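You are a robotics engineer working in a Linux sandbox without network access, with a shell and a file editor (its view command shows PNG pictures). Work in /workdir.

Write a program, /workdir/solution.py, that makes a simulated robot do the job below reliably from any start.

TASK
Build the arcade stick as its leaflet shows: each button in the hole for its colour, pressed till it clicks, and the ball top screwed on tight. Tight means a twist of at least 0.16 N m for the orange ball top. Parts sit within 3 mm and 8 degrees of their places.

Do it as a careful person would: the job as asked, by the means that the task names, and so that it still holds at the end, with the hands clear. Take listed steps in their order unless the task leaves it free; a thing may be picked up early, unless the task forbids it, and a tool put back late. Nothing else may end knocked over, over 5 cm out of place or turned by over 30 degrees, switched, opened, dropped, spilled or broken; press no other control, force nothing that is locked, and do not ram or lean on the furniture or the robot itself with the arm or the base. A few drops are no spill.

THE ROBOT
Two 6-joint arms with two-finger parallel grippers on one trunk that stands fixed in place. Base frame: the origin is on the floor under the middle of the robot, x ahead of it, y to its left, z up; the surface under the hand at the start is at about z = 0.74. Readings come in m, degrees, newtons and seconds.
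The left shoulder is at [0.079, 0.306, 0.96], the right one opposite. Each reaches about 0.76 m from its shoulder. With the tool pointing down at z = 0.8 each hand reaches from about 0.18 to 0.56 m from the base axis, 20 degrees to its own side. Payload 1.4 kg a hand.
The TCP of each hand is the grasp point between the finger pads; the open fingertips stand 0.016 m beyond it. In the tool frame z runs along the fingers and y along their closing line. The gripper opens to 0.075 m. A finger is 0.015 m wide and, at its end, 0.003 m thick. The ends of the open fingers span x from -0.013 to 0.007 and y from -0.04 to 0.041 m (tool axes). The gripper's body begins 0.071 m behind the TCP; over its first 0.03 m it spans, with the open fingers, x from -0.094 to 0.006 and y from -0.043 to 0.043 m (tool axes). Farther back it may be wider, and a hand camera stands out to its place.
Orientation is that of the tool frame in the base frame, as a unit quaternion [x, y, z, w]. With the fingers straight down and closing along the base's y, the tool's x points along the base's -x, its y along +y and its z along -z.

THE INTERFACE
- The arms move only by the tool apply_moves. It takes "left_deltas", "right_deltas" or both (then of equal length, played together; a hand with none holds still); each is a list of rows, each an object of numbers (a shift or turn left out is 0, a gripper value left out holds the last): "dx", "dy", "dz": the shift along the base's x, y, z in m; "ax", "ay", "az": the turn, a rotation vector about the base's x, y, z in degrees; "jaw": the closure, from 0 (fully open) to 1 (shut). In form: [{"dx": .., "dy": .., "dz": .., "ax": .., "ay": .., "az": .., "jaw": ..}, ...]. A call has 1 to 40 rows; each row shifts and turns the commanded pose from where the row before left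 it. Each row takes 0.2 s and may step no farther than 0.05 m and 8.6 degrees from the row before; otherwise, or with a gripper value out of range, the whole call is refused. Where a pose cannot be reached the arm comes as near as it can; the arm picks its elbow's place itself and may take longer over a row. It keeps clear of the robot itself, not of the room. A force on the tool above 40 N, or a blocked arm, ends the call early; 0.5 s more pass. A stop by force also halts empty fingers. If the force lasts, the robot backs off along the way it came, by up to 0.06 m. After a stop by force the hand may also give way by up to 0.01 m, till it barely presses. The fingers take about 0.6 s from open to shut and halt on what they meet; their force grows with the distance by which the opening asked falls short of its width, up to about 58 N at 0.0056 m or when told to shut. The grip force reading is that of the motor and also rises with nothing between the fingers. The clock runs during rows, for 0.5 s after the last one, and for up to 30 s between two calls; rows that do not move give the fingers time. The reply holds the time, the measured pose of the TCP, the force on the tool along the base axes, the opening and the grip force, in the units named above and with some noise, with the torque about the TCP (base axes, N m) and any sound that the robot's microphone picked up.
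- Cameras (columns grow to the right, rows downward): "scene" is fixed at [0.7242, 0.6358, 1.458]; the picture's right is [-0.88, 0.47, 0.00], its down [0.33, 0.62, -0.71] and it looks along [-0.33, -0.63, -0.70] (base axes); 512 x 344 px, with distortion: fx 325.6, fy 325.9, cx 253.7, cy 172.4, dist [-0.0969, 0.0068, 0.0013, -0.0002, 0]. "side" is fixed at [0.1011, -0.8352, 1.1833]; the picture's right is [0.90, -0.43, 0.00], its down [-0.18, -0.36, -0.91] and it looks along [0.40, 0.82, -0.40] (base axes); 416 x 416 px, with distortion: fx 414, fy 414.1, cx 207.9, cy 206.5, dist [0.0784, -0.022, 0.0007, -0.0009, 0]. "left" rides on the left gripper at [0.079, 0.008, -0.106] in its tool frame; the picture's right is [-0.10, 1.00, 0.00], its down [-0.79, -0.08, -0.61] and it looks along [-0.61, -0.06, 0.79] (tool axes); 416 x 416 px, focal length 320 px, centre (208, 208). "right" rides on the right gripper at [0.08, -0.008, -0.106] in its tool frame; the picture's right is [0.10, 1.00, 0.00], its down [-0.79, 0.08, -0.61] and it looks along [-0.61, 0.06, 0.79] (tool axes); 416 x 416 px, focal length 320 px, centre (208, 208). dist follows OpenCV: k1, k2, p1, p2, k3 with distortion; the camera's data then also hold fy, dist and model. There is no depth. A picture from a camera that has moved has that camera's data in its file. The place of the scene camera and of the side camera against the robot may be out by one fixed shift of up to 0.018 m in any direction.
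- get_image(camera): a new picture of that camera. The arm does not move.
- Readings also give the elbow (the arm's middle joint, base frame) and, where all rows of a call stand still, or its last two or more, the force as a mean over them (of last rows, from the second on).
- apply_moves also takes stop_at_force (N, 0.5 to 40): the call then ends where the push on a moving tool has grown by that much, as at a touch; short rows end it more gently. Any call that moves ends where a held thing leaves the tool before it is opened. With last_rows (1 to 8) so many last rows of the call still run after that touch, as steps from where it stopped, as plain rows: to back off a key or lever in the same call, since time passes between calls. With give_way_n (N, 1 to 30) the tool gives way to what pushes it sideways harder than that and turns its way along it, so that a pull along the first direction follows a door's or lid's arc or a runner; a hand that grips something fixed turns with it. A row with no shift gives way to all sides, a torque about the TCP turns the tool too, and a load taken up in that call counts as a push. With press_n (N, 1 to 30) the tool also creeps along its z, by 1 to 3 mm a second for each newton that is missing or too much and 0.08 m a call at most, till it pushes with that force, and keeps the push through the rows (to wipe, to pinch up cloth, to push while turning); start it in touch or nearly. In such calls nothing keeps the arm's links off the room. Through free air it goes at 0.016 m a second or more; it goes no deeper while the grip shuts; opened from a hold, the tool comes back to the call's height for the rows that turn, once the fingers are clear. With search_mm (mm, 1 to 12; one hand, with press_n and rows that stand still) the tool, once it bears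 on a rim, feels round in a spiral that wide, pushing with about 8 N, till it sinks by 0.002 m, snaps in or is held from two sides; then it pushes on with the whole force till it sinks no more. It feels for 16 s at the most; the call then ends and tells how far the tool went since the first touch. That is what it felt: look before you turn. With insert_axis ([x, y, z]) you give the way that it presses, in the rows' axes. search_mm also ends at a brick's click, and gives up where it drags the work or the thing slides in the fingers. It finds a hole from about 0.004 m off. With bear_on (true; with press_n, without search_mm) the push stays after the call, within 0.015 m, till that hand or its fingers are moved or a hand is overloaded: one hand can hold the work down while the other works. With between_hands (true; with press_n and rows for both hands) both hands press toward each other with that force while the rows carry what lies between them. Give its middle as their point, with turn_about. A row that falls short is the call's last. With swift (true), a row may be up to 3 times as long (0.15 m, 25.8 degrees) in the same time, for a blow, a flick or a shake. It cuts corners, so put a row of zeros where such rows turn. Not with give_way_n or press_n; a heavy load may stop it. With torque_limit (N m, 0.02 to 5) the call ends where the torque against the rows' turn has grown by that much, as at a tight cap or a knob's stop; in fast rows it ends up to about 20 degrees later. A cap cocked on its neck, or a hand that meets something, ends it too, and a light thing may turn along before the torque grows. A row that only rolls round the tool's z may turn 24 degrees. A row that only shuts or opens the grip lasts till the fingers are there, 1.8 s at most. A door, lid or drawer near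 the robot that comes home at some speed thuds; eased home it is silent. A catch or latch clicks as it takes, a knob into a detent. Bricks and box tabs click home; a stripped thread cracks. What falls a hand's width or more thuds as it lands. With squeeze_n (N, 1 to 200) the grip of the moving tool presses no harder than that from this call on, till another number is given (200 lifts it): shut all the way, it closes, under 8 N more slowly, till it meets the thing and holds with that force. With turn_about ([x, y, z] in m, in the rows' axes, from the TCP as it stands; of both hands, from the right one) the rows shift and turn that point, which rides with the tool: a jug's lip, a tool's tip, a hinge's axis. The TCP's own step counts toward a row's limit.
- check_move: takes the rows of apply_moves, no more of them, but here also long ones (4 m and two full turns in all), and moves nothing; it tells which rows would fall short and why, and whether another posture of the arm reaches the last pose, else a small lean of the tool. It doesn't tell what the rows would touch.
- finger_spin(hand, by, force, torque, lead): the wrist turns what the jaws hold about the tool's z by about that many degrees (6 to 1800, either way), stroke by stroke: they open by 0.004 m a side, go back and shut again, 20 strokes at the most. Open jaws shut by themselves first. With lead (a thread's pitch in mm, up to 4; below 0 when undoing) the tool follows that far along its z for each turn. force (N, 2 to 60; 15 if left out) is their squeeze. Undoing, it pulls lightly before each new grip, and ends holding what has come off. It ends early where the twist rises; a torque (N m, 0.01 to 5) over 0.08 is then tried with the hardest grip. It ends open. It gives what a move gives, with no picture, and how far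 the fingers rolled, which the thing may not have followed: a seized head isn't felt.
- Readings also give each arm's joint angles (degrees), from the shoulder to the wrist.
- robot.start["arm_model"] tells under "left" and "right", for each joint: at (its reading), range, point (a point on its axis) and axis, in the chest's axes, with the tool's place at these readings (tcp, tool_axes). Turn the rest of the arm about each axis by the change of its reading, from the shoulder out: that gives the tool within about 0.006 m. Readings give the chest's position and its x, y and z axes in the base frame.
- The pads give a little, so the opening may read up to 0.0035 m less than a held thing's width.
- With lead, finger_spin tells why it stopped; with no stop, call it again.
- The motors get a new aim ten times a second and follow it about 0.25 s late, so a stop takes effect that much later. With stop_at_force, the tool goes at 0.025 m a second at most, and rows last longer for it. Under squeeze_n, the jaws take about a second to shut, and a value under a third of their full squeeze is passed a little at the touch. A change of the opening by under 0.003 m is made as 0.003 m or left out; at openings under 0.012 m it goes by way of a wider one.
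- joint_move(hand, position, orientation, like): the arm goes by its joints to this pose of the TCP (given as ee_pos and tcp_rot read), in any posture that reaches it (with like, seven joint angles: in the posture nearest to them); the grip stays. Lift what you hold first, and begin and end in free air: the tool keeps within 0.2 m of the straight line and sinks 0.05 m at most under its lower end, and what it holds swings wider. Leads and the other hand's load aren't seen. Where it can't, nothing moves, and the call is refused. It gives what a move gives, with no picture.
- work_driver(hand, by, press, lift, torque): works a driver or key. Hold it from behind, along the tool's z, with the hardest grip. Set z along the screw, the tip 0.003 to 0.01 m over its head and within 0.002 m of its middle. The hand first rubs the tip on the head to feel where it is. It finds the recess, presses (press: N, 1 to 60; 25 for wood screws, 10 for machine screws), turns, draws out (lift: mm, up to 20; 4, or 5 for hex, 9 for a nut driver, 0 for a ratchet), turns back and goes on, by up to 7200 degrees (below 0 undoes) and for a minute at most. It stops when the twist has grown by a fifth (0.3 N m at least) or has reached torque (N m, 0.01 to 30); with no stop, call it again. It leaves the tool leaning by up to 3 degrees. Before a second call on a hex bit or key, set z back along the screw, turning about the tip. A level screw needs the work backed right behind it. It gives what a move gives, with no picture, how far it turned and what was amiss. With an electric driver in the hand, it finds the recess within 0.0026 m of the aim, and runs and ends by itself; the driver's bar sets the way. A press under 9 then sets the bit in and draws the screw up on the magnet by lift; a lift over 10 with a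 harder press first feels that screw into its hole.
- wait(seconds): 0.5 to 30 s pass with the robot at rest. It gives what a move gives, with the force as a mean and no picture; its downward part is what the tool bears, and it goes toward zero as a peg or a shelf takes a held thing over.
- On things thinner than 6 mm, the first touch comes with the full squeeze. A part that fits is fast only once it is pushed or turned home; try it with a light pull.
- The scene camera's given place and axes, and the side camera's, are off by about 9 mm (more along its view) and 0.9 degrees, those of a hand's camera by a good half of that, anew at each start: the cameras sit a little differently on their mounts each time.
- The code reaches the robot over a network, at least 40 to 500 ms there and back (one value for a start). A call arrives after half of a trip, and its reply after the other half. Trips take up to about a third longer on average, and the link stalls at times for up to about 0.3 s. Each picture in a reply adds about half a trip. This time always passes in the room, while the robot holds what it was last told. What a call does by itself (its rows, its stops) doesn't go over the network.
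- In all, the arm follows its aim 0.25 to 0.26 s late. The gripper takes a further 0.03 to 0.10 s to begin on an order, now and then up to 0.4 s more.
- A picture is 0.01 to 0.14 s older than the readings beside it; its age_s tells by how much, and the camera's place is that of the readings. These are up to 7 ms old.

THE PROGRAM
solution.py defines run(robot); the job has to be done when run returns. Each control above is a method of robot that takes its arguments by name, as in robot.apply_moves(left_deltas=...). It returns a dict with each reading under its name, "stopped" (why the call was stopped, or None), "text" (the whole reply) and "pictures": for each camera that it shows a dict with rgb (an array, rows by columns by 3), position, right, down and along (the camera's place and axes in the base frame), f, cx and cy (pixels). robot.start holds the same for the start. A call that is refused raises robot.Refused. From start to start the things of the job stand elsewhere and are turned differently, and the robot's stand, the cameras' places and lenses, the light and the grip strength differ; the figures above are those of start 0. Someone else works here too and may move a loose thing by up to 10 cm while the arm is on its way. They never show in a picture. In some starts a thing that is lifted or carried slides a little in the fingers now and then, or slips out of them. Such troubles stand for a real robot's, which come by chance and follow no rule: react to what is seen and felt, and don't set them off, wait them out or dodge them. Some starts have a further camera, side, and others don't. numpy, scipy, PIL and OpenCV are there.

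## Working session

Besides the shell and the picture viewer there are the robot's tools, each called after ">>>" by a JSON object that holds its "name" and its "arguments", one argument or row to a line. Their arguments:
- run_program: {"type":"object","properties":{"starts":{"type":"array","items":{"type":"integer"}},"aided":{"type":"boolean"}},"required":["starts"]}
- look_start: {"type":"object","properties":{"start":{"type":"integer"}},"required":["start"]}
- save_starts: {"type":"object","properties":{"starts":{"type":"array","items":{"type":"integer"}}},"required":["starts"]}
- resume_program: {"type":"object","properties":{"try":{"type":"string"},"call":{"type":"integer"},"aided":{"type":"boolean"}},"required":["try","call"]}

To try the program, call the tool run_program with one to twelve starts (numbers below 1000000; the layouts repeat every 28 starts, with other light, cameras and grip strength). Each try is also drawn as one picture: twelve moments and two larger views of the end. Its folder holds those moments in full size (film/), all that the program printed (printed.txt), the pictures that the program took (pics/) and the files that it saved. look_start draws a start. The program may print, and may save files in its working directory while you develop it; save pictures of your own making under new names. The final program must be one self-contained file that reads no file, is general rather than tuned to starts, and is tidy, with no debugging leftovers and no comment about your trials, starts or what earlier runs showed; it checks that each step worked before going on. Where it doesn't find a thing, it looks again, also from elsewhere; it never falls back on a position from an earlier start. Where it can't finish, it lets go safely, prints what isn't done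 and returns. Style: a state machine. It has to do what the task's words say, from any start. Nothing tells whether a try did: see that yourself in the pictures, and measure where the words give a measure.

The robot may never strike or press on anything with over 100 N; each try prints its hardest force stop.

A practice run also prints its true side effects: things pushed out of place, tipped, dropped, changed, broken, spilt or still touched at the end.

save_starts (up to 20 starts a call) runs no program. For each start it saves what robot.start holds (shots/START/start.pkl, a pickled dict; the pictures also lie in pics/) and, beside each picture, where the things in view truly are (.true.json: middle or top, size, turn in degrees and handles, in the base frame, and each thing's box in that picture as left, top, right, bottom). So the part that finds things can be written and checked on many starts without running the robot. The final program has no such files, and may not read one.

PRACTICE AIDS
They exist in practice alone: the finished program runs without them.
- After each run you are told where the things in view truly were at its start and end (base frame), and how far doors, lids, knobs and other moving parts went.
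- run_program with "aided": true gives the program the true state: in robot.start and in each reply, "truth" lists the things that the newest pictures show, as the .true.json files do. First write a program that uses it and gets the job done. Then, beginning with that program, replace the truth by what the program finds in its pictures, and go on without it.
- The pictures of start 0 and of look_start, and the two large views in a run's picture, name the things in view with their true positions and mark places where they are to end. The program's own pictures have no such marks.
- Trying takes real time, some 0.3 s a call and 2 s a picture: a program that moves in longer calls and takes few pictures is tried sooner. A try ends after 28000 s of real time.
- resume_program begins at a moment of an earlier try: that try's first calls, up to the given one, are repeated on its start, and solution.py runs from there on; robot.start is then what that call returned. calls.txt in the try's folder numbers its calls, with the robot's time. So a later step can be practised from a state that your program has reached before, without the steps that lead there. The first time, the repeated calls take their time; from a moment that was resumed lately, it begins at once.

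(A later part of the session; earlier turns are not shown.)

```bash
cd /workdir && cat src/m2_see.py src/m2b_parts.py
```

```text
# ---------------------------------------------------------------------------------------------
# Pictures, and fitting models to them

def camera_pose(picture):
    axes = np.transpose([picture['right'], picture['down'], picture['along']])
    return rigid(Rotation.from_matrix(axes).as_matrix(), picture['position'])


class View:
    """A picture with the pose of its camera; from a hand camera, also with the arm's state."""

    def __init__(self, picture, arm=None):
        self.rgb = np.asarray(picture['rgb'], np.float32)
        self.grey = self.rgb.mean(2)
        self.size = np.array(self.grey.shape[::-1])
        self.focal = np.array([picture['f'], picture.get('fy', picture['f'])])
        self.centre = np.array([picture['cx'], picture['cy']]) - 0.5
        self.distortion = np.array(picture.get('dist', np.zeros(5)), float)
        self.pose, self.arm = camera_pose(picture), arm
        self.hidden, self.field = np.zeros(self.grey.shape, np.uint8), None
        if arm:
            self.q = arm.chain.inverse(self.pose @ invert(arm.given_mount))
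            self.opening = arm.opening
            self.relocate()

    def relocate(self):
        """Takes the camera's pose from the arm's error model, and masks the hand."""
        self.pose = self.arm.camera(self.q)
        self.hidden[:] = 0
        self.hide(carry(self.tool, piece) for piece in hand_pieces(self.opening))

    @property
    def tool(self):
        return self.pose @ invert(self.arm.mount())

    @property
    def eye(self):
        return self.pose[:3, 3]

    def project(self, points):
        """Pixels of points; those behind the camera land far outside the picture."""
        local = (points - self.eye) @ self.pose[:3, :3]
        flat = local[..., :2] / np.maximum(local[..., 2:], 0.2 * length(local)[..., None])
        if self.distortion.any():
            k1, k2, p1, p2, k3 = self.distortion
            x, y = flat[..., 0], flat[..., 1]
            r = np.minimum(x * x + y * y, 1.5)
            gain = 1 + r * (k1 + r * (k2 + r * k3))
            flat = np.stack([x * gain + 2 * p1 * x * y + p2 * (r + 2 * x * x),
                             y * gain + 2 * p2 * x * y + p1 * (r + 2 * y * y)], -1)
        return flat * self.focal + self.centre

    def rays(self, pixels):
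        matrix = np.array([[self.focal[0], 0, self.centre[0]], [0, self.focal[1], self.centre[1]],
                           [0, 0, 1]])
        flat = cv2.undistortPoints(np.reshape(pixels, (-1, 1, 2)).astype(float), matrix,
                                   self.distortion)[:, 0]
        return unit(np.c_[flat, np.ones(len(flat))] @ self.pose[:3, :3].T)

    def on_level(self, pixels, height):
        rays = self.rays(pixels)
        return self.eye + rays * (height - self.eye[2]) / np.minimum(rays[:, 2:], -1e-3)

    def hide(self, pieces, mask=None):
        """Masks the outlines of convex pieces."""
        for piece in pieces:
            hull = cv2.convexHull(np.rint(self.project(piece) * 8).astype(np.int32))
            cv2.fillConvexPoly(self.hidden if mask is None else mask, hull, 1, shift=3)

    def shows(self, pixels, margin=3, mask=None):
        """Whether pixels lie in the picture and clear of what is masked."""
        mask = self.hidden if mask is None else mask
        if margin:
            mask = cv2.dilate(mask, np.ones((2 * margin + 1, 2 * margin + 1), np.uint8))
        inside = ((pixels >= margin) & (pixels <= self.size - 1 - margin)).all(-1)
        u, v = np.moveaxis(np.rint(np.clip(pixels, 0, self.size - 1)).astype(int), -1, 0)
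        return inside & (mask[v, u] == 0)


def sample(image, pixels, smooth=cv2.INTER_CUBIC):
    """The image at an array (n x m x 2) of pixels."""
    return cv2.remap(image, pixels.astype(np.float32), None, smooth,
                     borderMode=cv2.BORDER_REPLICATE)


def profiles(image, pixels, normals, offsets):
    """The image across edges, at offsets along their normals, averaged a little along the edges."""
    across = pixels[:, None] + offsets[..., None] * normals[:, None]
    along = (normals[:, ::-1] * [1, -1])[:, None]
    return sum(sample(image, across + k * along) for k in (-1, 0, 1)) / 3


def peaks(score, offsets):
    """For each row of scores, the index of its peak and the offset there, between the steps."""
    index = np.clip(score.argmax(1), 1, len(offsets) - 2)
    before, at, after = (score[np.arange(len(index)), index + k] for k in (-1, 0, 1))
    fraction = np.clip(0.5 * (before - after) / np.minimum(before - 2 * at + after, -1e-9), -1, 1)
    return index, offsets[index] + fraction * (offsets[1] - offsets[0])


def normals_of(view, points, tangents):
    """Pixels of points on lines, and the lines' normals in the picture."""
    pixels = view.project(points)
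    along = unit(view.project(points + 1e-4 * tangents) - pixels)
    return pixels, along[:, ::-1] * [1, -1]


@dataclass
class Edges:
    """Model points, the pixels where their edges were found, and how many were looked for."""
    points: np.ndarray
    pixels: np.ndarray
    normals: np.ndarray
    sought: int


@dataclass
class Fit:
    pose: np.ndarray
    noise: np.ndarray      # covariance of a step of the pose
    matched: int
    sought: int
    surprise: float        # how many spreads the pose lies from the guess
    score: float = 0.0

    @property
    def share(self):
        return self.matched / max(self.sought, 1)

    def spread(self, point=None):
        """The largest standard deviation of the pose's origin, or of another point."""
        move = transfer(self.pose[:3, 3], self.pose[:3, 3] if point is None else point)[:3]
        return np.sqrt(np.linalg.eigvalsh(move @ self.noise @ move.T)[-1])


def fit_model(views, guess, doubt, find_edges, reaches, start=None):
    """Fits a model's pose to pictures.

    The columns of doubt are the steps by which the guess may be off (one spread each).
    find_edges(view, pose, reach) looks for the model's edges within so many pixels; it begins
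    at start, if that is given.
    """
    pose = guess if start is None else start
    scales = np.r_[[1 / MM] * 3, [0.5 / DEG] * 3]
    x = np.linalg.lstsq(np.vstack([doubt * scales[:, None], 0.1 * np.eye(doubt.shape[1])]),
                        np.r_[step_between(guess, pose) * scales, np.zeros(doubt.shape[1])], None)[0]
    information, matched, sought = np.eye(len(x)), 0, 0
    for reach in reaches:
        found = [(view, find_edges(view, pose, reach)) for view in views]
        for scale in (reach / 2, reach / 4, max(reach / 8, 0.35)):
            misses, slopes = [], []
            for view, edges in found:
                trials = displaced(guess, (x + 1e-3 * np.eye(len(x) + 1, len(x), -1)) @ doubt.T)
                miss = ((view.project(carry(trials, edges.points)) - edges.pixels)
                        * edges.normals).sum(-1)
                misses.append(miss[0])
                slopes.append((miss[1:] - miss[0]) / 1e-3)
            miss, slope = np.concatenate(misses), np.concatenate(slopes, 1)
            weighted = slope / (1 + (miss / scale) ** 2) / max(scale, 0.6) ** 2
            information = weighted @ slope.T + np.eye(len(x))
            x = x - np.linalg.solve(information, weighted @ miss + x)
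        pose = displaced(guess, doubt @ x)
        matched, sought = int((abs(miss) < 0.8).sum()), sum(edges.sought for _, edges in found)
    return Fit(pose, doubt @ np.linalg.solve(information, doubt.T), matched, sought, length(x))


# -- the fingers

def finger_points(points, opening):
    """Points of a finger (mm; y from its pad outward) for both fingers, in the tool's frame."""
    points = np.array(points, float) * MM + [0, opening / 2, 0]
    return [points, points * [1, -1, 1]]


def box_corners(low, high):
    return np.array(list(itertools.product(*zip(low, high))), float)


def hand_pieces(opening):
    """Convex pieces that cover the hand as its camera sees it."""
    tip = [(6, 0, 15.5), (-6, 0, 15.5), (6, 3, 15), (-6, 3, 15), (-10.6, 0, 10), (6, 8.6, -16),
           (6, 0, -16), (-30.3, 0, -20)]
    root = [(6, 8.6, -16), (6, 0, -16), (-30.3, 0, -20), (6, 14.5, -28), (6, 24, -50),
            (6, 32, -72), (6, -2, -72), (-65, 0, -72)]
    body = box_corners((-94, -60, -100), (6, 60, -62)) * MM
    return finger_points(tip, opening) + finger_points(root, opening) + [body]


FINGER_EDGES = [((-30.3, 0, -20), (-10.6, 0, 10), 14), ((-3, 0, 15), (4, 0, 15), 3),
                ((6, 3.8, 8), (6, 8.6, -16), 14), ((5.85, 14.5, -28), (6.3, 23.2, -50), 8)]


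def find_finger_edges(view, pose, reach):
    """The outline of the dark fingers against what is brighter."""
    local = np.vstack([np.linspace(a, b, n) for a, b, n in FINGER_EDGES])
    tangents = np.vstack([np.tile(unit(np.subtract(b, a)), (n, 1)) for a, b, n in FINGER_EDGES])
    points = np.vstack(finger_points(local, view.opening))
    tangents = np.vstack([tangents, tangents * [-1, 1, -1]])
    pixels, normals = normals_of(view, carry(pose, points), tangents @ pose[:3, :3].T)
    offsets = np.arange(-reach - 1, reach + 1.01, 0.25)
    values = profiles(view.grey, pixels, normals, offsets)
    rise = values[:, 8:] - values[:, :-8]
    _, offset = peaks(rise, offsets[4:-4])
    good = rise.max(1) > 8
    return Edges(points[good], (pixels + offset[:, None] * normals)[good], normals[good], len(good))


# -- the case

def case_lines():
    """Points along the light lines printed on the case, with their tangents and widths."""
    rows = []
    for (x, y), radius in RINGS:
        angle = np.linspace(0, 2 * np.pi, int(radius / (0.6 * MM)), endpoint=False)
        c, s, zero = np.cos(angle), np.sin(angle), 0 * angle
        rows.append(np.c_[x + radius * c, y + radius * s, zero, -s, c, zero, zero + 1.2 * MM])
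    for first, last, y, width in STRIPES:
        rows.append([(x, y, 0, 1, 0, 0, width) for x in np.arange(first + 5 * MM, last - 4 * MM, 9 * MM)])
    rows = np.vstack(rows)
    return rows[:, :3], rows[:, 3:6], rows[:, 6]


CASE_LINES = case_lines()


def find_case_lines(view, pose, reach):
    points, tangents, widths = CASE_LINES
    places, tangents = carry(pose, points), tangents @ pose[:3, :3].T
    pixels, normals = normals_of(view, places, tangents)
    sideways = view.project(places + np.cross(tangents, pose[:3, 2]) * widths[:, None] / 2) - pixels
    half = np.maximum(abs((sideways * normals).sum(1)), 1.0)
    seen = view.shows(pixels, margin=4)
    if not seen.any():
        return Edges(points[seen], pixels[seen], normals[seen], 0)
    points, pixels, normals, half = points[seen], pixels[seen], normals[seen], half[seen, None]
    offsets = np.arange(-reach - 0.5, reach + 0.51, 0.5)
    a, b, c, d = (profiles(view.grey, pixels, normals, offsets + k)
                  for k in (-half - 0.8, -half + 0.8, half - 0.8, half + 0.8))
    contrast = np.minimum(b - a, c - d) / (np.maximum(a, d) + 8)
    best, _ = peaks(np.minimum(contrast, 0.6) + 0.05 * contrast - 0.1 * abs(offsets) / reach, offsets)
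    near = abs(offsets - offsets[best, None]) <= 1.5
    index, offset = peaks((b - a + c - d) * near, offsets)
    good = contrast[np.arange(len(index)), index] > 0.1
    return Edges(points[good], (pixels + offset[:, None] * normals)[good], normals[good], len(good))


def ridge_image(view):
    """High where the picture has thin, light lines."""
    light = cv2.GaussianBlur(np.log(view.grey + 8), (0, 0), 0.7)
    ridges = np.minimum(light - cv2.morphologyEx(light, cv2.MORPH_OPEN, np.ones((7, 7))), 0.5)
    return ridges * (view.hidden == 0)


def lock_on_case(view, guess, doubt):
    """Tries poses of the case within the doubt; returns those whose rings best meet light lines."""
    ridges = ridge_image(view)
    ridges = cv2.GaussianBlur(ridges, (0, 0), 2) - cv2.GaussianBlur(ridges, (0, 0), 8)
    slide, pad = 20, 64
    ridges = np.pad(cv2.resize(ridges, None, fx=0.5, fy=0.5, interpolation=cv2.INTER_AREA), pad)
    windows = np.lib.stride_tricks.sliding_window_view(ridges, (2 * slide + 1,) * 2)
    points = CASE_LINES[0][CASE_LINES[2] < 2 * MM][::2]
    draws = np.random.default_rng(0).normal(size=(120, doubt.shape[1])) * 1.3
    results = []
    for pose in displaced(guess, np.vstack([0 * draws[0], draws]) @ doubt.T):
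        pixels = view.project(carry(pose, points))
        corner = np.rint(pixels / 2 - 0.25).astype(int) + pad - slide
        keep = ((corner >= 0) & (corner < windows.shape[1::-1])).all(1)
        if keep.sum() < 20:
            continue
        score = windows[corner[keep, 1], corner[keep, 0]].sum(0)
        v, u = np.unravel_index(score.argmax(), score.shape)
        middle = pixels[keep].mean(0)
        old, new = view.rays([middle, middle + 2 * np.array([u - slide, v - slide])])
        swing = transfer(view.eye, pose[:3, 3])[:, 3:] @ np.cross(old, new)
        results.append((score.max(), displaced(pose, swing)))
    return [pose for _, pose in sorted(results, key=lambda result: -result[0])[:3]]


@dataclass
class Sighting:
    """The camera's pose against the case, with its covariance, at some joint readings."""
    q: np.ndarray
    camera: np.ndarray
    noise: np.ndarray


WIDE_DOUBT = np.diag([15 * MM] * 3 + [4 * DEG] * 3)


def sight_case(view, case, case_spread):
    """Measures the camera against the case, which is expected at about that pose; or None."""
    doubt = np.c_[transfer(view.eye, case[:3, 3]) @ view.arm.doubt(view.q), np.diag(case_spread)]
    middle = view.on_level(view.centre, case[2, 3])[0]
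    blur = np.sqrt(((transfer(case[:3, 3], middle) @ doubt)[:3] ** 2).sum())
    guesses = [case] if blur < 3 * MM else lock_on_case(view, case, doubt)
    fits = [fit_model([view], guess, WIDE_DOUBT, find_case_lines, (6, 5, 4, 3, 2, 2))
            for guess in guesses]
    fit = max(fits, key=lambda f: f.matched, default=None)
    if fit is None or fit.matched < 70 or fit.share < 0.65:
        return None
    to_camera, play = transfer(fit.pose[:3, 3], view.eye), view.arm.play(view.q)
    return Sighting(view.q, invert(fit.pose) @ view.pose,
                    to_camera @ fit.noise @ to_camera.T + play @ play.T)


def fit_fingers(arm, views):
    """Measures the camera's pose on the tool from the outline of the fingers."""
    for view in views:
        view.pose = arm.given_mount
    doubt = transfer(arm.given_mount[:3, 3], np.zeros(3)) * ERROR_SPREAD[MOUNT] * 2
    guesses = [fit_model(views, shift(*start), doubt, find_finger_edges, (20, 14, 8, 5, 3, 2, 2))
               for start in np.vstack([np.zeros(3), np.eye(3), -np.eye(3)]) * 5 * MM]
    fit = max(guesses, key=lambda f: f.matched)
    for view in views:
        view.relocate()
    if fit.share < 0.3:
        return None
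    mount = invert(fit.pose) @ arm.given_mount
    to_camera = transfer(np.zeros(3), mount[:3, 3])
    noise = to_camera @ (fit.noise * len(views) + np.diag([0.1 * MM] * 3 + [0] * 3) ** 2) @ to_camera.T
    return mount, np.linalg.inv(np.linalg.cholesky(noise))


# -- the parts; each has its origin in the middle of its foot, and z up

class Turned:
    """A part that is round about its z, given by its outline (radius, height; mm) from the foot up."""

    def __init__(self, outline, rims, grip, bore=0.0):
        self.outline = np.array(outline, float) * MM
        self.rims = self.outline[list(rims)]
        self.bore, self.grip_height = bore * MM, grip * MM
        self.radius, self.height = self.outline.max(0)
        self.width = 2 * self.radius
        if bore:
            self.rims = np.vstack([self.rims, [(self.bore, 0), (self.bore, self.height)]])

    def solids(self, pose):
        return [drum(pose, max(r0, r1), z0, z1)
                for (r0, z0), (r1, z1) in zip(self.outline, self.outline[1:]) if z1 - z0 > MM / 2]

    def hull(self):
        return np.vstack([circle(r, z, 16) for r, z in self.outline])

    def edges(self, eye):
        """Points and tangents of the edges that are seen from a place in the part's frame."""
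        points = [circle(r, z, max(int(r * 2.4 / MM), 24)) for r, z in self.rims]
        tangents = [unit(np.cross(UP, rim)) for rim in points]
        for (r0, z0), (r1, z1) in zip(self.outline, self.outline[1:]):
            if r0 == r1 and z1 - z0 > 3 * MM and length(eye[:2]) > 1.5 * r0:
                heights = np.linspace(z0 + MM, z1 - MM, int((z1 - z0) / (2 * MM)))
                for sign in (-1, 1):
                    angle = np.arctan2(eye[1], eye[0]) + sign * np.arccos(r0 / length(eye[:2]))
                    points.append([r0 * np.cos(angle), r0 * np.sin(angle), 0] + heights[:, None] * UP)
                    tangents.append(np.tile(UP, (len(heights), 1)))
        points, tangents = np.vstack(points), np.vstack(tangents)
        sight = points[:, None] + unit(eye - points)[:, None] * np.geomspace(0.7, 45, 40)[:, None] * MM
        radius, height = length(sight[..., :2]), sight[..., 2]
        outer = np.interp(height, self.outline[:, 1] + 1e-9 * np.arange(len(self.outline)),
                          self.outline[:, 0], left=0, right=0)
        seen = ~((radius < outer - 0.05 * MM) & (radius > self.bore + 0.05 * MM)).any(1)
        return points[seen], tangents[seen]


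class Ball(Turned):
    """A ball with a flat round its threaded hole."""

    def __init__(self, radius, middle):
        heights = np.linspace(0, middle + radius, 9)
        radii = np.sqrt(np.maximum(radius ** 2 - (heights - middle) ** 2, 0))
        super().__init__(np.c_[radii, heights], (), middle)
        self.radius, self.width = radius * MM, 2 * radius * MM

    def edges(self, eye):
        toward = eye - self.grip_height * UP
        sine = self.radius / length(toward)
        frame = Rotation.align_vectors([toward], [UP])[0].as_matrix()
        limb = circle(self.radius * np.sqrt(1 - sine ** 2), self.radius * sine, 60)
        return limb @ frame.T + self.grip_height * UP, unit(np.cross(UP, limb)) @ frame.T


def button_shape(body, flange, cap):
    return Turned([(body, 0), (body, 21), (flange, 21), (flange, 23.8), (cap, 25.6), (cap, 29.9),
                   (cap / 2, 32.2), (0, 33)], rims=(0, 2, 3, 4, 5), grip=22.5)


BIG_BUTTON = button_shape(14.25, 17.05, 12.55)
SMALL_BUTTON = button_shape(11.5, 13.9, 9.5)
COVER = Turned([(7.05, 0), (7.05, 31.2)], rims=(0, 1), grip=20, bore=4.8)
WASHER = Turned([(21.1, 0), (21.1, 2.5)], rims=(0, 1), grip=1.25, bore=7.8)
BALL = Ball(17.5, 15.5)


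def edge_field(view):
    """For each pixel, the direction (as a doubled angle) and the clearness of its colour edge."""
    if view.field is None:
        smooth = cv2.GaussianBlur(view.rgb, (0, 0), 0.8)
        across, down = (cv2.Sobel(smooth, cv2.CV_32F, *order) / 8 for order in ((1, 0), (0, 1)))
        power = (across ** 2 + down ** 2).sum(2)
        floor = 4 * np.median(power) + (0.025 * smooth.mean(2)) ** 2
        field = np.dstack([(across ** 2 - down ** 2).sum(2), 2 * (across * down).sum(2)])
        view.field = field / (power + floor)[..., None]
    return view.field


def seen_edges(view, shape, pose, margin=2):
    """The part's edges that the view shows: points on the part, pixels and normals."""
    points, tangents = shape.edges(carry(invert(pose), view.eye[None])[0])
    pixels, normals = normals_of(view, carry(pose, points), tangents @ pose[:3, :3].T)
    seen = view.shows(pixels, margin)
    return points[seen], pixels[seen], normals[seen]


def doubled(normals):
    return np.c_[normals[:, 0] ** 2 - normals[:, 1] ** 2, 2 * normals[:, 0] * normals[:, 1]]


def edge_score(view, shape, pose):
    """How well (up to 1) the picture bears out the part's edges, and how many points tell so."""
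    _, pixels, normals = seen_edges(view, shape, pose)
    if len(pixels) < 8:
        return 0.0, 0
    field = sample(edge_field(view), pixels[None], cv2.INTER_LINEAR)[0]
    return float((field * doubled(normals)).sum(1).mean()), len(pixels)


def lock_on_part(view, shape, guess, doubt, draws=30, keep=3):
    """Tries poses of a part within the doubt; returns those whose edges best meet the picture's."""
    origin, along = guess[:3, 3], unit(guess[:3, 3] - view.eye)
    across = doubt[:3] - np.outer(along, along @ doubt[:3])
    spread = np.linalg.norm(across, 2) * view.focal[0] / length(origin - view.eye)
    slide = int(np.clip(3 * spread, 2, 45))
    field = np.pad(edge_field(view) * (view.hidden == 0)[..., None], [(slide, slide)] * 2 + [(0, 0)])
    windows = np.lib.stride_tricks.sliding_window_view(field, (2 * slide + 1,) * 2, (0, 1))
    offsets = np.arange(-slide, slide + 1)
    far = 0.008 * (offsets[:, None] ** 2 + offsets ** 2) / max(spread, 1) ** 2
    steps = np.random.default_rng(0).normal(size=(draws, doubt.shape[1])) * 1.2
    steps[0] = 0
    results = []
    for step, pose in zip(steps, displaced(guess, steps @ doubt.T)):
        pose[:3, 3] = origin + along * ((pose[:3, 3] - origin) @ along)
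        points, tangents = shape.edges(carry(invert(pose), view.eye[None])[0])
        pixels, normals = normals_of(view, carry(pose, points), tangents @ pose[:3, :3].T)
        inside = ((pixels >= 0) & (pixels <= view.size - 1)).all(1)
        if inside.sum() < 8:
            continue
        u, v = np.rint(pixels[inside]).astype(int).T
        score = np.einsum('nkij,nk->ij', windows[v, u], doubled(normals[inside]).astype(np.float32))
        score = score / inside.sum() - far - 0.002 * (step ** 2).sum()
        row, column = np.unravel_index(score.argmax(), score.shape)
        middle = pixels[inside].mean(0)
        old, new = view.rays([middle, middle + [column - slide, row - slide]])
        reach = length(carry(pose, points[inside]) - view.eye).mean()
        results.append((score.max(), shift(*(new - old) * reach) @ pose))
    return [pose for _, pose in sorted(results, key=lambda result: -result[0])[:keep]]


def edge_finder(shape):
    def find_edges(view, pose, reach):
        points, pixels, normals = seen_edges(view, shape, pose)
        if not len(points):
            return Edges(points, pixels, normals, 0)
        offsets = np.arange(-reach - 1.5, reach + 1.51, 0.5)
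        values = profiles(view.rgb, pixels, normals, offsets)
        steps = length(values[:, 4:] - values[:, :-4])
        offsets = offsets[2:-2]
        summit = (steps >= np.roll(steps, 1, 1)) & (steps >= np.roll(steps, -1, 1))
        summit[:, [0, -1]] = False
        best = (steps * summit * np.exp(-0.7 * (offsets / reach) ** 2)).argmax(1)
        _, offset = peaks(steps * (abs(offsets - offsets[best, None]) < 0.6), offsets)
        found = pixels + offset[:, None] * normals
        field = sample(edge_field(view), found[None], cv2.INTER_LINEAR)[0]
        good = summit.any(1) & ((field * doubled(normals)).sum(1) > 0.25)
        return Edges(points[good], found[good], normals[good], len(good))
    return find_edges


def fit_part(view, shape, guess, doubt, draws=30):
    """The pose of a part that is expected within the doubt, with its edge score; or None."""
    fits = [fit_model([view], guess, doubt, edge_finder(shape), (2.5, 2, 1.5, 1.5), start)
            for start in lock_on_part(view, shape, guess, doubt, draws)]
    for fit in fits:
        fit.score = edge_score(view, shape, fit.pose)[0]
    return max(fits, key=lambda f: f.score - 0.004 * f.surprise ** 2, default=None)
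```

```bash
cd /workdir && cat src/m3_plan.py lab.py e5.py dev.py lg.py lb.sh tools.py
```

```text
# ---------------------------------------------------------------------------------------------
# Keeping clear of things

@dataclass
class Solid:
    """A box (three half sizes) or a drum along z (radius, half height) round its pose's origin."""
    pose: np.ndarray
    half: tuple

    @property
    def bound(self):
        return float(length(np.array(self.half)))

    def distance(self, points):
        local = abs((points - self.pose[:3, 3]) @ self.pose[:3, :3])
        if len(self.half) == 2:
            local = np.stack([np.hypot(local[..., 0], local[..., 1]), local[..., 2]], -1)
        beyond = local - self.half
        return length(np.maximum(beyond, 0)) + np.minimum(beyond.max(-1), 0)

    def corners(self):
        if len(self.half) == 3:
            return carry(self.pose, box_corners(np.negative(self.half), self.half))
        return carry(self.pose, np.vstack([circle(self.half[0], z * self.half[1], 16) for z in (-1, 1)]))


def circle(radius, height, count):
    angle = np.linspace(0, 2 * np.pi, count, endpoint=False)
    return np.c_[radius * np.cos(angle), radius * np.sin(angle), np.full(count, height)]


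def drum(pose, radius, low, high):
    return Solid(pose @ shift(z=(low + high) / 2), (radius, (high - low) / 2))


def block(pose, low, high):
    low, high = np.array(low), np.array(high)
    return Solid(pose @ shift(*(low + high) / 2), tuple((high - low) / 2))


def finger_surface():
    """Points on a finger (mm), each with the room that it needs."""
    points = []
    for z in (16, 10, 3, -5, -14, -24, -36, -50, -64):
        far = np.interp(z, (-70, -20, 10, 16), (-64, -30.3, -11, -7))
        thick = np.interp(z, (-50, -28, -16, 8, 16), (23, 14.5, 8.6, 3.8, 3))
        room = np.interp(z, (-50, 3), (5, 0))
        for t in np.linspace(0, 1, int((6.5 - far) / (7 + room * 2)) + 2):
            x = 6.5 + t * (far - 6.5)
            points.append((x, thick + t * (min(thick, 6) - thick), z, room))
            if t in (0, 1):
                points.append((x, 0, z, room))
    return np.array(points)


FINGER_SURFACE = finger_surface()
BODY_BALLS = np.array([(x, y, -94, 33) for x in (-72, -44, -16) for y in (-28, 28)]
                      + [(-44, 0, -135, 55), (15, 0, -128, 24), (50, 0, -122, 24)]) * MM


def hand_balls(arm, opening):
    """Balls (x, y, z, radius) in the tool's frame that cover the hand and its camera."""
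    fingers = [np.c_[points, FINGER_SURFACE[:, 3] * MM]
               for points in finger_points(FINGER_SURFACE[:, :3], opening)]
    return np.vstack(fingers + [BODY_BALLS, np.r_[arm.mount()[:3, 3], 32 * MM]])


def link_balls(arm, q):
    """Balls along the forearm and the wrist, for a stack of joint readings."""
    elbow, forearm, wrist = np.moveaxis(arm.chain.joint_places(q), -2, 0)
    places = np.stack([elbow + t * (forearm - elbow) for t in np.linspace(0, 1, 5)] + [wrist], -2)
    return places, np.full(6, 55 * MM)


def clearance(arm, q, balls, solids, limit=20 * MM):
    """For each of a stack of joint readings, the least room between arm and things, up to limit."""
    links, link_radii = link_balls(arm, q)
    points = np.concatenate([carry(arm.true_pose(q), balls[:, :3]), links], 1)
    radii = np.r_[balls[:, 3], link_radii]
    room = np.minimum((points[..., 2] - radii).min(1) - TABLE, limit)
    low, high = (points - radii[:, None]).min(1), (points + radii[:, None]).max(1)
    for solid in solids:
        corners = solid.corners()
        near = ((low < corners.max(0) + limit) & (high > corners.min(0) - limit)).all(1) & (room > -5 * MM)
        if near.any():
            room[near] = np.minimum(room[near], (solid.distance(points[near]) - radii).min(1))
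    return room


def between(arm, first, last, spacing):
    """Joint readings from first (left out) to last, no farther apart than spacing at the hand."""
    travel = abs(last - first) @ [0.6, 0.6, 0.4, 0.25, 0.2, 0.12]
    return np.linspace(first, last, int(travel / spacing) + 2)[1:]


def find_path(arm, start, goal, balls, solids):
    """Joint readings that lead clear of all things from start to goal; or None."""
    ends = clearance(arm, np.array([start, goal]), balls, solids)
    needed = min(10 * MM, ends.min() - 1.5 * MM)

    def free(first, last):
        steps = between(arm, first, last, 12 * MM)
        way = np.minimum(np.arange(1, len(steps) + 1), np.arange(len(steps))[::-1]) * 2 * MM
        return (clearance(arm, steps, balls, solids) >= np.minimum(needed + way, 10 * MM)).all()

    def ways_out(q):
        pose = arm.true_pose(q)
        inward = unit((arm.chain.base - pose[:3, 3]) * [1, 1, 0])
        steps = [(up * UP + back * inward) * MM
                 for up, back in ((40, 0), (40, 40), (80, 20), (80, 80), (0, 60), (130, 130))]
        options = arm.joints_for(np.array([shift(*step) @ pose for step in steps]))
        return [q] + [option for option in options[arm.slack(options) > DEG] if free(q, option)]

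    if free(start, goal):
        corners = [start, goal]
    else:
        pairs = sorted(itertools.product(enumerate(ways_out(start)), enumerate(ways_out(goal))),
                       key=lambda pair: pair[0][0] + pair[1][0])
        routes = [[a, b] for (_, a), (_, b) in pairs]
        for (_, a), (_, b) in pairs:
            heading = -(a[0] + b[0]) / 2
            high = arm.chain.base + [0.3 * np.cos(heading), 0.3 * np.sin(heading), 1.0]
            routes.append([a, arm.joints_for(tool_pose(high, heading, 10 * DEG)), b])
        route = next((r for r in routes if all(map(free, r, r[1:]))), None)
        if route is None:
            return None
        corners = [start] + route + [goal]
    return np.vstack([between(arm, a, b, 45 * MM) for a, b in zip(corners, corners[1:])
                      if a is not b])


import pickle, time
np.set_printoptions(precision=2, suppress=True, linewidth=170)
class Logged:
    def __init__(s, robot): s.r = robot; s.start = robot.start; s.Refused = robot.Refused; s.log = [('start', None, robot.start)]
    def __getattr__(s, n):
        def f(**k):
            r = getattr(s.r, n)(**k); s.log.append((n, k, r)); return r
        return f
    def dump(s): pickle.dump(s.log, open('log.pkl', 'wb'))
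class Lab:
    def __init__(s, robot):
        s.robot = Logged(robot); s.link = Link(s.robot); s.arms = {h: Arm(s.link, h) for h in SIDES}; s.T = {}; s.upd()
        c = s.T['grey arcade stick case'][0]; s.case = shift(*c['centre'][:2], 0.796) @ turn('z', c['yaw'] * DEG); s.case0 = s.case; s.views = []
    def upd(s):
        d = {}
        for t in s.link.state['truth']: d.setdefault(t['name'], []).append(t)
        s.T.update(d)
    def tr(s, name, near=None):
        s.upd(); L = [t for k, v in s.T.items() if name in k for t in v]
        return L[0] if near is None else min(L, key=lambda t: length(np.array(t['centre'][:2]) - near[:2]))
    def solids(s, skip=None):
        s.upd(); S = [block(s.case, (-.15, -.1, -.056), (.15, .1, 0)), drum(s.case @ shift(*STICK), 0.005, 0, 0.041), block(np.eye(4), (0.70, -0.5, 0.74), (0.9, 0.08, 0.80)), block(np.eye(4), (0.74, -0.5, 0.74), (0.9, 0.08, 1.0)), block(np.eye(4), (-0.2, -0.5, 0.7), (0.16, 0.5, 0.80))]
        for k, v in s.T.items():
            for t in v:
                if 'case' in k or any(length(a.pose[:3,3]-t['centre'])<0.025 and a.opening<0.045 for a in s.arms.values()) or (skip is not None and length(np.array(t['centre'][:2]) - skip[:2]) < 0.012): continue
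                P = shift(*t['centre']) @ turn('z', t['yaw'] * DEG); h = np.array(t['size']) / 2
                S.append(Solid(P, (h[0], h[2]) if abs(h[0] - h[1]) < 0.002 else tuple(h)))
        return S
    def travel(s, arm, pose, opening=None):
        p = find_path(arm, arm.q, arm.joints_for(pose), hand_balls(arm, max(arm.opening, opening or 0)), s.solids())
        assert p is not None, 'no path'
        r = arm.follow(p, opening=opening)
        if r: print('travel stopped', r)
    def look(s, arm):
        v = View(s.link.call('get_image', camera=arm.side)['pictures'][arm.side], arm); s.upd()
        s.views.append(dict(i=len(s.robot.log) - 1, side=arm.side, pose=v.pose, tool=v.tool, opening=v.opening, case=s.case)); return v
    def pic(s, c): s.link.call('get_image', camera=c); s.upd()
    def park(s, arm):
        a = 50 * DEG * (1 if arm.side == 'left' else -1)
        s.travel(arm, tool_pose(arm.chain.base + [0.26 * np.cos(a), 0.26 * np.sin(a), 1.0], a, 0))
    def calibrate(s, arm, n=8):
        rng = np.random.default_rng(0); N = 1500; mid = carry(s.case, np.array([[0.0, 0.015, 0]]))[0]
        az = np.arctan2(*(mid - arm.chain.base)[1::-1])
        P = tool_pose(np.zeros(3), az + rng.uniform(-80, 80, N) * DEG, rng.uniform(-25, 35, N) * DEG) @ turn('x', rng.uniform(-15, 15, N) * DEG)
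        cam = P @ arm.mount(); aim = unit(cam[:, :3, 2] - 0.3 * cam[:, :3, 1])
        P[:, :3, 3] = mid + rng.normal(size=(N, 3)) * [.04, .04, 0] - aim * rng.uniform(0.2, 0.3, (N, 1)) - cam[:, :3, 3]
        q = arm.joints_for(P); q = q[arm.slack(q) > 4 * DEG]; q = q[clearance(arm, q, hand_balls(arm, 0.075), s.solids(), 0.04) > 0.035]
        ch = [q[length(q - q.mean(0)).argmin()]]
        while len(ch) < n: ch.append(q[np.min([length((q - c) * [3, 2, 2, 1, 1.5, 0.7]) for c in ch], 0).argmax()])
        V = []; sp = np.r_[1e-5, 1e-5, 1e-6, 1e-6, 1e-6, 1 * DEG]
        for c in ch:
            s.travel(arm, arm.true_pose(c), 0.075); v = s.look(arm); V.append(v); g = sight_case(v, s.case, sp)
            if g: arm.sightings.append(g); s.case = arm.calibrate(s.case0, sp)
        arm.finger_fit = fit_fingers(arm, V); s.case = arm.calibrate(s.case0, sp); s.case0 = s.case
        print('cal', arm.side, arm.misfits.round(1), (arm.errors[OFFSETS] / DEG).round(1))
    def best(s, arm, p, pitch, opening, skip=None, az=None):
        a0 = np.arctan2(*(np.array(p) - arm.chain.base)[1::-1]); hs = a0 + np.arange(-90, 91, 10) * DEG
        q = np.array([arm.joints_for(tool_pose(np.array(p) + [0, 0, z], hs, pitch)) for z in (0, 0.02, 0.05)])
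        sl = arm.slack(q).min(0); cl = np.min([clearance(arm, a, hand_balls(arm, opening), s.solids(skip)) for a in q], 0)
        k = (np.minimum(sl / DEG, 4) * 3 + np.minimum(cl / MM, 5) - abs(hs - a0) * 0.5).argmax()
        return np.array([hs[k], sl[k] / DEG, cl[k] / MM])
    def show(s, arm, tag='', rel=None):
        st = s.link.state; p = arm.pose[:3, 3]; txt = [l.split('; the commanded')[0] for l in st['text'].split('\n') if not l.startswith(('clock','left_','right_','chest')) and 'joints allow' not in l]
        print(len(s.robot.log) - 1, tag, 't%.0f' % st['clock'], 'p', ((p - (rel if rel is not None else 0)) * 1e3).round(1), 'F', arm.read('wrist_force'), 'Tz', arm.read('ft_torque')[2], 'w', round(arm.opening * 1e3, 1), arm.read('grip_force'), '|', ' '.join(txt)[:260])
    def rel(s, name, to):
        t = s.tr(name, to); d = (np.array(t['centre']) - to) * 1e3; print('     truth', d.round(1), 'tilt', t['tilt'], 'yaw', t['yaw']); return d * 1e-3
    def plan(s, arm, p, dest, opening, lo=0):
        for pitch in np.arange(lo, 55, 5) * DEG:
            a = s.best(arm, p + 0.006 * UP, pitch, opening, p); b = s.best(arm, dest + 0.006 * UP, pitch, opening, dest)
            if min(a[1], b[1]) > 2.5: break
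        print('plan', pitch / DEG, a, b); return pitch, a[0], b[0]
    def grab(s, arm, shape, P, G, opening, squeeze=200):
        "P: part pose, G: tool in part frame"
        s.travel(arm, shift(z=0.05) @ P @ G, opening); D = np.diag([3 * MM, 3 * MM, 0.8 * MM, 0, 0, 0])[:, :3]; z = P[2, 3]
        for h in (0.015, 0, None):
            v = s.look(arm); P[2, 3] = z; f = fit_part(v, shape, P, D, 5); P = f.pose
            if h is not None: arm.descend(shift(z=h) @ P @ G)
        inh = invert(v.tool) @ P; print('  pre', (step_between(invert(G), inh)[:3] * 1e3).round(1), round(f.score, 2))
        arm.grip(0, squeeze_n=squeeze); arm.go(shift(z=0.05) @ arm.pose, stride=0.02)
        inh[1, 3] = 0; return s.inhand(arm, s.look(arm), shape, inh, 1.0, 1.5)
    def inhand(s, arm, v, shape, inh, mm, deg):
        g = v.tool @ inh; R = v.tool[:3, :3]; D = np.zeros((6, 5)); D[:3, :3] = R * [mm * MM, 0.4 * MM, mm * MM]; ax = unit(np.cross(R[:, 1], g[:3, 2]))
        D[3:, 3] = R[:, 1] * deg * DEG; D[3:, 4] = ax * min(deg, 1.5) * DEG; D[:, 3:] = transfer(carry(g, shape.grip_height * UP[None])[0], g[:3, 3]) @ D[:, 3:]
        f = fit_part(v, shape, g, D); new = invert(v.tool) @ f.pose; s.fit = f
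        return new
    def local(s, arm, v, hide=()):
        m = v.hidden.copy(); v.hide(list(hide) + [x.corners() for x in s.extra()])
        D = np.c_[transfer(v.eye, s.case[:3, 3]) @ arm.doubt(v.q), np.diag([0.5 * MM, 0.5 * MM, 0, 0, 0, 0.1 * DEG])]
        f = fit_model([v], s.case, D, find_case_lines, (6, 4, 3, 2, 2)); v.hidden = m; s.cfit = f; return f.pose
    def extra(s): return [drum(s.case @ shift(*STICK), 0.007, 0, 0.042)]
    def aim(s, arm, shape, inh, seat, mm=0.3, deg=1):
        "looks; returns in-hand pose, offset of the foot from the seat (case frame pose), seat in arm world"
        v = s.look(arm); inh = s.inhand(arm, v, shape, inh, mm, deg); P = v.tool @ inh; S = s.local(arm, v, [carry(P, shape.hull())]) @ seat
        return inh, P[:3, 3] - S[:3, 3], np.degrees(np.arccos(P[2, 2]))
    def dump(s): s.robot.dump(); pickle.dump(s.views, open('views.pkl', 'wb'))
def run(robot):
    L = Lab(robot)
    try: experiment(L)
    finally: L.dump()
def experiment(L):
    L.park(L.arms['right']); arm = L.arms['left']; L.calibrate(arm); L.pic('scene'); st = carry(L.case, np.r_[STICK, 0][None])[0]; seat = shift(*STICK)
    rng = np.random.default_rng(1); mm = lambda d: (np.array(d) * 1e3).round(1)
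    def fetch(name, shape, z, opening, tip, top):
        L.pic('scene'); p = np.r_[L.tr(name)['centre'][:2], z]; pitch, a, b = L.plan(arm, p + shape.grip_height * UP, st + top * UP, opening)
        G = tool_pose(shape.grip_height * UP, 0, pitch) @ shift(-0.001, 0, -tip)
        inh = L.grab(arm, shape, shift(*p) @ turn('z', a), G, opening); L.show(arm, name); print('  inhand', mm(step_between(invert(G), inh)[:3]), round(L.fit.score, 2))
        arm.go(shift(z=0.03) @ arm.pose @ shift(z=-0.06)); T = lambda z: shift(*st + z * UP) @ turn('z', b) @ invert(inh)
        L.travel(arm, T(0.07)); return inh, T, pitch, b, G
    def to(d, z, off=(0, 0), **k): return arm.descend(shift(off[0] - d[0], off[1] - d[1], z - d[2]) @ arm.pose, **k)
    inh, T, pitch, b, G = fetch('cover', COVER, 0.74, 0.03, 0.006, 0.06)
    arm.descend(T(0.052)); inh, d, tilt = L.aim(arm, COVER, inh, seat); print('aim', mm(d), tilt, L.cfit.matched); L.rel('cover', st)
    to(d, 0.036, stop_at_force=4); inh, d, tilt = L.aim(arm, COVER, inh, seat); print('aim', mm(d), tilt); L.rel('cover', st)
    to(d, 0.015, stop_at_force=4); L.show(arm, 'on'); inh, d, tilt = L.aim(arm, COVER, inh, seat); print('aim', mm(d), tilt); L.rel('cover', st)
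    if d[2] > 0.025:
        arm.rows([np.zeros(6)] * 3, press_n=3, search_mm=3, insert_axis=[0, 0, -1]); L.show(arm, 'search'); L.rel('cover', st)
    arm.grip(0.03); arm.go(T(0.06), stride=0.02); L.look(arm); L.rel('cover', st)
    inh, T, pitch, b, G = fetch('washer', WASHER, 0.754, 0.056, 0.009, 0.04)
    for k in range(14):
        off = (0, 0) if k < 8 else 0.002 * np.array([np.cos(k * 1.05), np.sin(k * 1.05)])
        arm.go(T(0.06)); arm.descend(T(0.046)); inh, d, tilt = L.aim(arm, WASHER, inh, seat); o = 'A%s' % mm(d)
        to(d, 0.036, off); inh, d, tilt = L.aim(arm, WASHER, inh, seat); o += ' B%s %.0f' % (mm(d), tilt)
        r = to(d, 0.022, off, stop_at_force=3); inh, d, tilt = L.aim(arm, WASHER, inh, seat, 0.5, 6); o += ' C%s %.0f %s %.2f' % (mm(d), tilt, bool(r), L.fit.score)
        print(len(L.robot.log) - 1, mm(off), o); L.rel('washer', st)
        if d[2] > 0.027:
            if k % 2: arm.rows([np.zeros(6)] * 3, press_n=3, search_mm=3, insert_axis=[0, 0, -1]); L.show(arm, 'search')
            else: to(d, d[2] - 0.006)
            inh, d, tilt = L.aim(arm, WASHER, inh, seat, 0.5, 6); print('    then', mm(d), round(tilt)); L.rel('washer', st)
        arm.go(shift(z=0.012) @ arm.pose, stride=0.003)
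    arm.go(T(0.06)); arm.descend(T(0.046)); inh, d, tilt = L.aim(arm, WASHER, inh, seat); to(d, 0.036); inh, d, tilt = L.aim(arm, WASHER, inh, seat); to(d, 0.012, stop_at_force=4)
    arm.grip(0.056); arm.go(T(0.06), stride=0.02); L.look(arm); L.rel('washer', st)
    inh, T, pitch, b, G = fetch('ball', BALL, 0.74, 0.05, 0.005, 0.06)
    for k in range(10):
        off = (0, 0) if k < 3 else (0.001 + 0.0005 * (k - 3)) * np.array([np.cos(k * 1.9), np.sin(k * 1.9)])
        arm.go(T(0.066)); arm.descend(T(0.05)); inh, d, tilt = L.aim(arm, BALL, inh, seat, 0.3, 0.01); o = 'A%s' % mm(d)
        r = to(d, 0.028, off, stop_at_force=4); inh, d, tilt = L.aim(arm, BALL, inh, seat, 0.3, 0.01); o += ' C%s %s %.2f' % (mm(d), bool(r), L.fit.score)
        print(len(L.robot.log) - 1, mm(off), o); L.rel('ball', st); L.show(arm)
    arm.go(T(0.066))
"helpers for offline work: core = the modules of src in one namespace"
import glob, pickle, sys, time, types, numpy as np, cv2
from tools import up, save, grid, load, truth
np.set_printoptions(precision=3, suppress=True, linewidth=170)
def core(files=None):
    m = types.ModuleType('core'); sys.modules['core'] = m
    for f in files or sorted(glob.glob('/workdir/src/m*.py')): exec(compile(open(f).read(), f, 'exec'), m.__dict__)
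    return m
C = core(); globals().update({k: v for k, v in C.__dict__.items() if not k.startswith('__')})
def case_of(T):
    c = [x for x in T if 'case' in x['name']][0]
    return shift(*c['centre'][:2], 0.796) @ turn('z', c['yaw'] * DEG)
class Fake:
    def __init__(s, st): s.start = st
from dev import *
def log(run): return pickle.load(open(f'/workdir/runs/{run}/log.pkl','rb'))
def extra(r):
    return [l for l in r['text'].split('\n') if not l.startswith(('clock','left_','right_','chest')) and 'joints allow' not in l]
def pics(L,idx,k=1,crop=None,cols=4,name='v/a.png',gamma=0.7):
    ims=[]
    for i in idx:
        im=list(L[i][2]['pictures'].values())[0]['rgb']
        if crop: im=im[crop[1]:crop[3],crop[0]:crop[2]]
        im=(255*(up(im,k)/255.).clip(0,1)**gamma).astype(np.uint8); cv2.putText(im,str(i),(4,16),0,0.6,(255,255,0),2); ims.append(im)
    save(name,grid(ims,cols))
def labviews(run):
    L=log(run); V=pickle.load(open(f'/workdir/runs/{run}/views.pkl','rb')); out={}
    for d in V:
        v=View(L[d['i']][2]['pictures'][d['side']]); v.pose=d['pose']; v.opening=d['opening']; v.T=d['tool']; v.case=d['case']; v.truth=L[d['i']][2].get('truth')
        v.hide(carry(v.T,p) for p in hand_pieces(v.opening)); out[d['i']]=v
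    return out
def draw(v,shape,pose,size=300,txt='',half=None):
    P=v.project(carry(pose,shape.hull())); c=(P.min(0)+P.max(0))/2; half=half or max((P.max(0)-P.min(0)).max()*0.65,12); k=size/2/half
    M=np.array([[k,0,size/2-k*c[0]],[0,k,size/2-k*c[1]]]); im=cv2.warpAffine(v.rgb,M,(size,size),flags=cv2.INTER_CUBIC)
    im=(255*(im/max(np.percentile(im,98),1)).clip(0,1)**0.7).astype(np.uint8)
    for u in seen_edges(v,shape,pose)[1]: cv2.circle(im,tuple(np.rint((M@np.r_[u,1])*8).astype(int)),8,(255,0,255),-1,shift=3)
    cv2.putText(im,txt,(3,14),0,0.45,(255,255,0),1); return im
SH=lambda n:(SMALL_BUTTON if 'small' in n else BIG_BUTTON) if 'button' in n else COVER if 'cover' in n else WASHER if 'washer' in n else BALL if 'ball' in n else None
cd /workdir; cat src/m0*.py src/m1*.py src/m2*.py src/m3*.py lab.py $1 > solution.py && python3 -c "import solution"
import pickle, json, numpy as np, cv2
from PIL import Image
def load(s): return pickle.load(open(f'shots/{s}/start.pkl','rb'))
def truth(s,c='scene'): return json.load(open(f'shots/{s}/pics/000_{c}.true.json'))['things']
def up(im,k,interp=cv2.INTER_CUBIC): return cv2.resize(im,None,fx=k,fy=k,interpolation=interp)
def save(n,im): Image.fromarray(np.clip(im,0,255).astype(np.uint8)).save(n)
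def grid(ims,c):
    h=max(i.shape[0] for i in ims); w=max(i.shape[1] for i in ims)
    r=(len(ims)+c-1)//c
    G=np.zeros((r*h,c*w,3),np.uint8)
    for k,i in enumerate(ims):
        if i.ndim==2: i=np.dstack([i]*3)
        G[k//c*h:k//c*h+i.shape[0],k%c*w:k%c*w+i.shape[1]]=np.clip(i,0,255)
    return G
def ray(p,u,v):
    K=np.array([[p['f'],0,p['cx']],[0,p.get('fy',p['f']),p['cy']],[0,0,1]])
    x,y=cv2.undistortPoints(np.array([[[u,v]]],float),K,np.array(p.get('dist',np.zeros(5)),float))[0,0]
    return np.array(p['right'])*x+np.array(p['down'])*y+np.array(p['along'])
def back(p,u,v,z):
    r=ray(p,u,v); c=np.array(p['position']); return c+r*(z-c[2])/r[2]
def tri(obs):
    A=np.zeros((3,3));b=np.zeros(3)
    for p,u,v in obs:
        r=ray(p,u,v); r/=np.linalg.norm(r); M=np.eye(3)-np.outer(r,r); A+=M; b+=M@p['position']
    return np.linalg.solve(A,b)
def proj(p,X):
    X=np.atleast_2d(X)-np.array(p['position']); R=np.array([p['right'],p['down'],p['along']])
    c=X@R.T; x=c[:,0]/c[:,2]; y=c[:,1]/c[:,2]
    if 'dist' in p:
        k1,k2,p1,p2,k3=p['dist']; r=x*x+y*y; g=1+k1*r+k2*r*r+k3*r**3
        x,y=x*g+2*p1*x*y+p2*(r+2*x*x),y*g+p1*(r+2*y*y)+2*p2*x*y
    return np.c_[x*p['f']+p['cx'],y*p.get('fy',p['f'])+p['cy']]
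def views(run):
    L=pickle.load(open(f'runs/{run}/log.pkl','rb')); V=[]
    for i,(n,k,r) in enumerate(L):
        if n=='get_image': V.append(dict(h=k['camera'],p=r['pictures'][k['camera']],pre=L[i-1][2],post=L[i+1][2] if i+1<len(L) else None))
    return L[0][2],V
def case_truth(st):
    c=[x for x in st['truth'] if 'case' in x['name']][0]; return np.array(c['centre']),c['yaw']
def rectify(p,c,yaw,z,res=0.0005,ext=(0.18,0.13)):
    X,Y=np.meshgrid(np.arange(-ext[0],ext[0],res),-np.arange(-ext[1],ext[1],res)); a=np.radians(yaw)
    W=np.dstack([c[0]+np.cos(a)*X-np.sin(a)*Y,c[1]+np.sin(a)*X+np.cos(a)*Y,0*X+z])
    uv=proj(p,W.reshape(-1,3)).reshape(*X.shape,2).astype(np.float32)
    return cv2.remap(p['rgb'],uv[...,0],uv[...,1],cv2.INTER_CUBIC)
```

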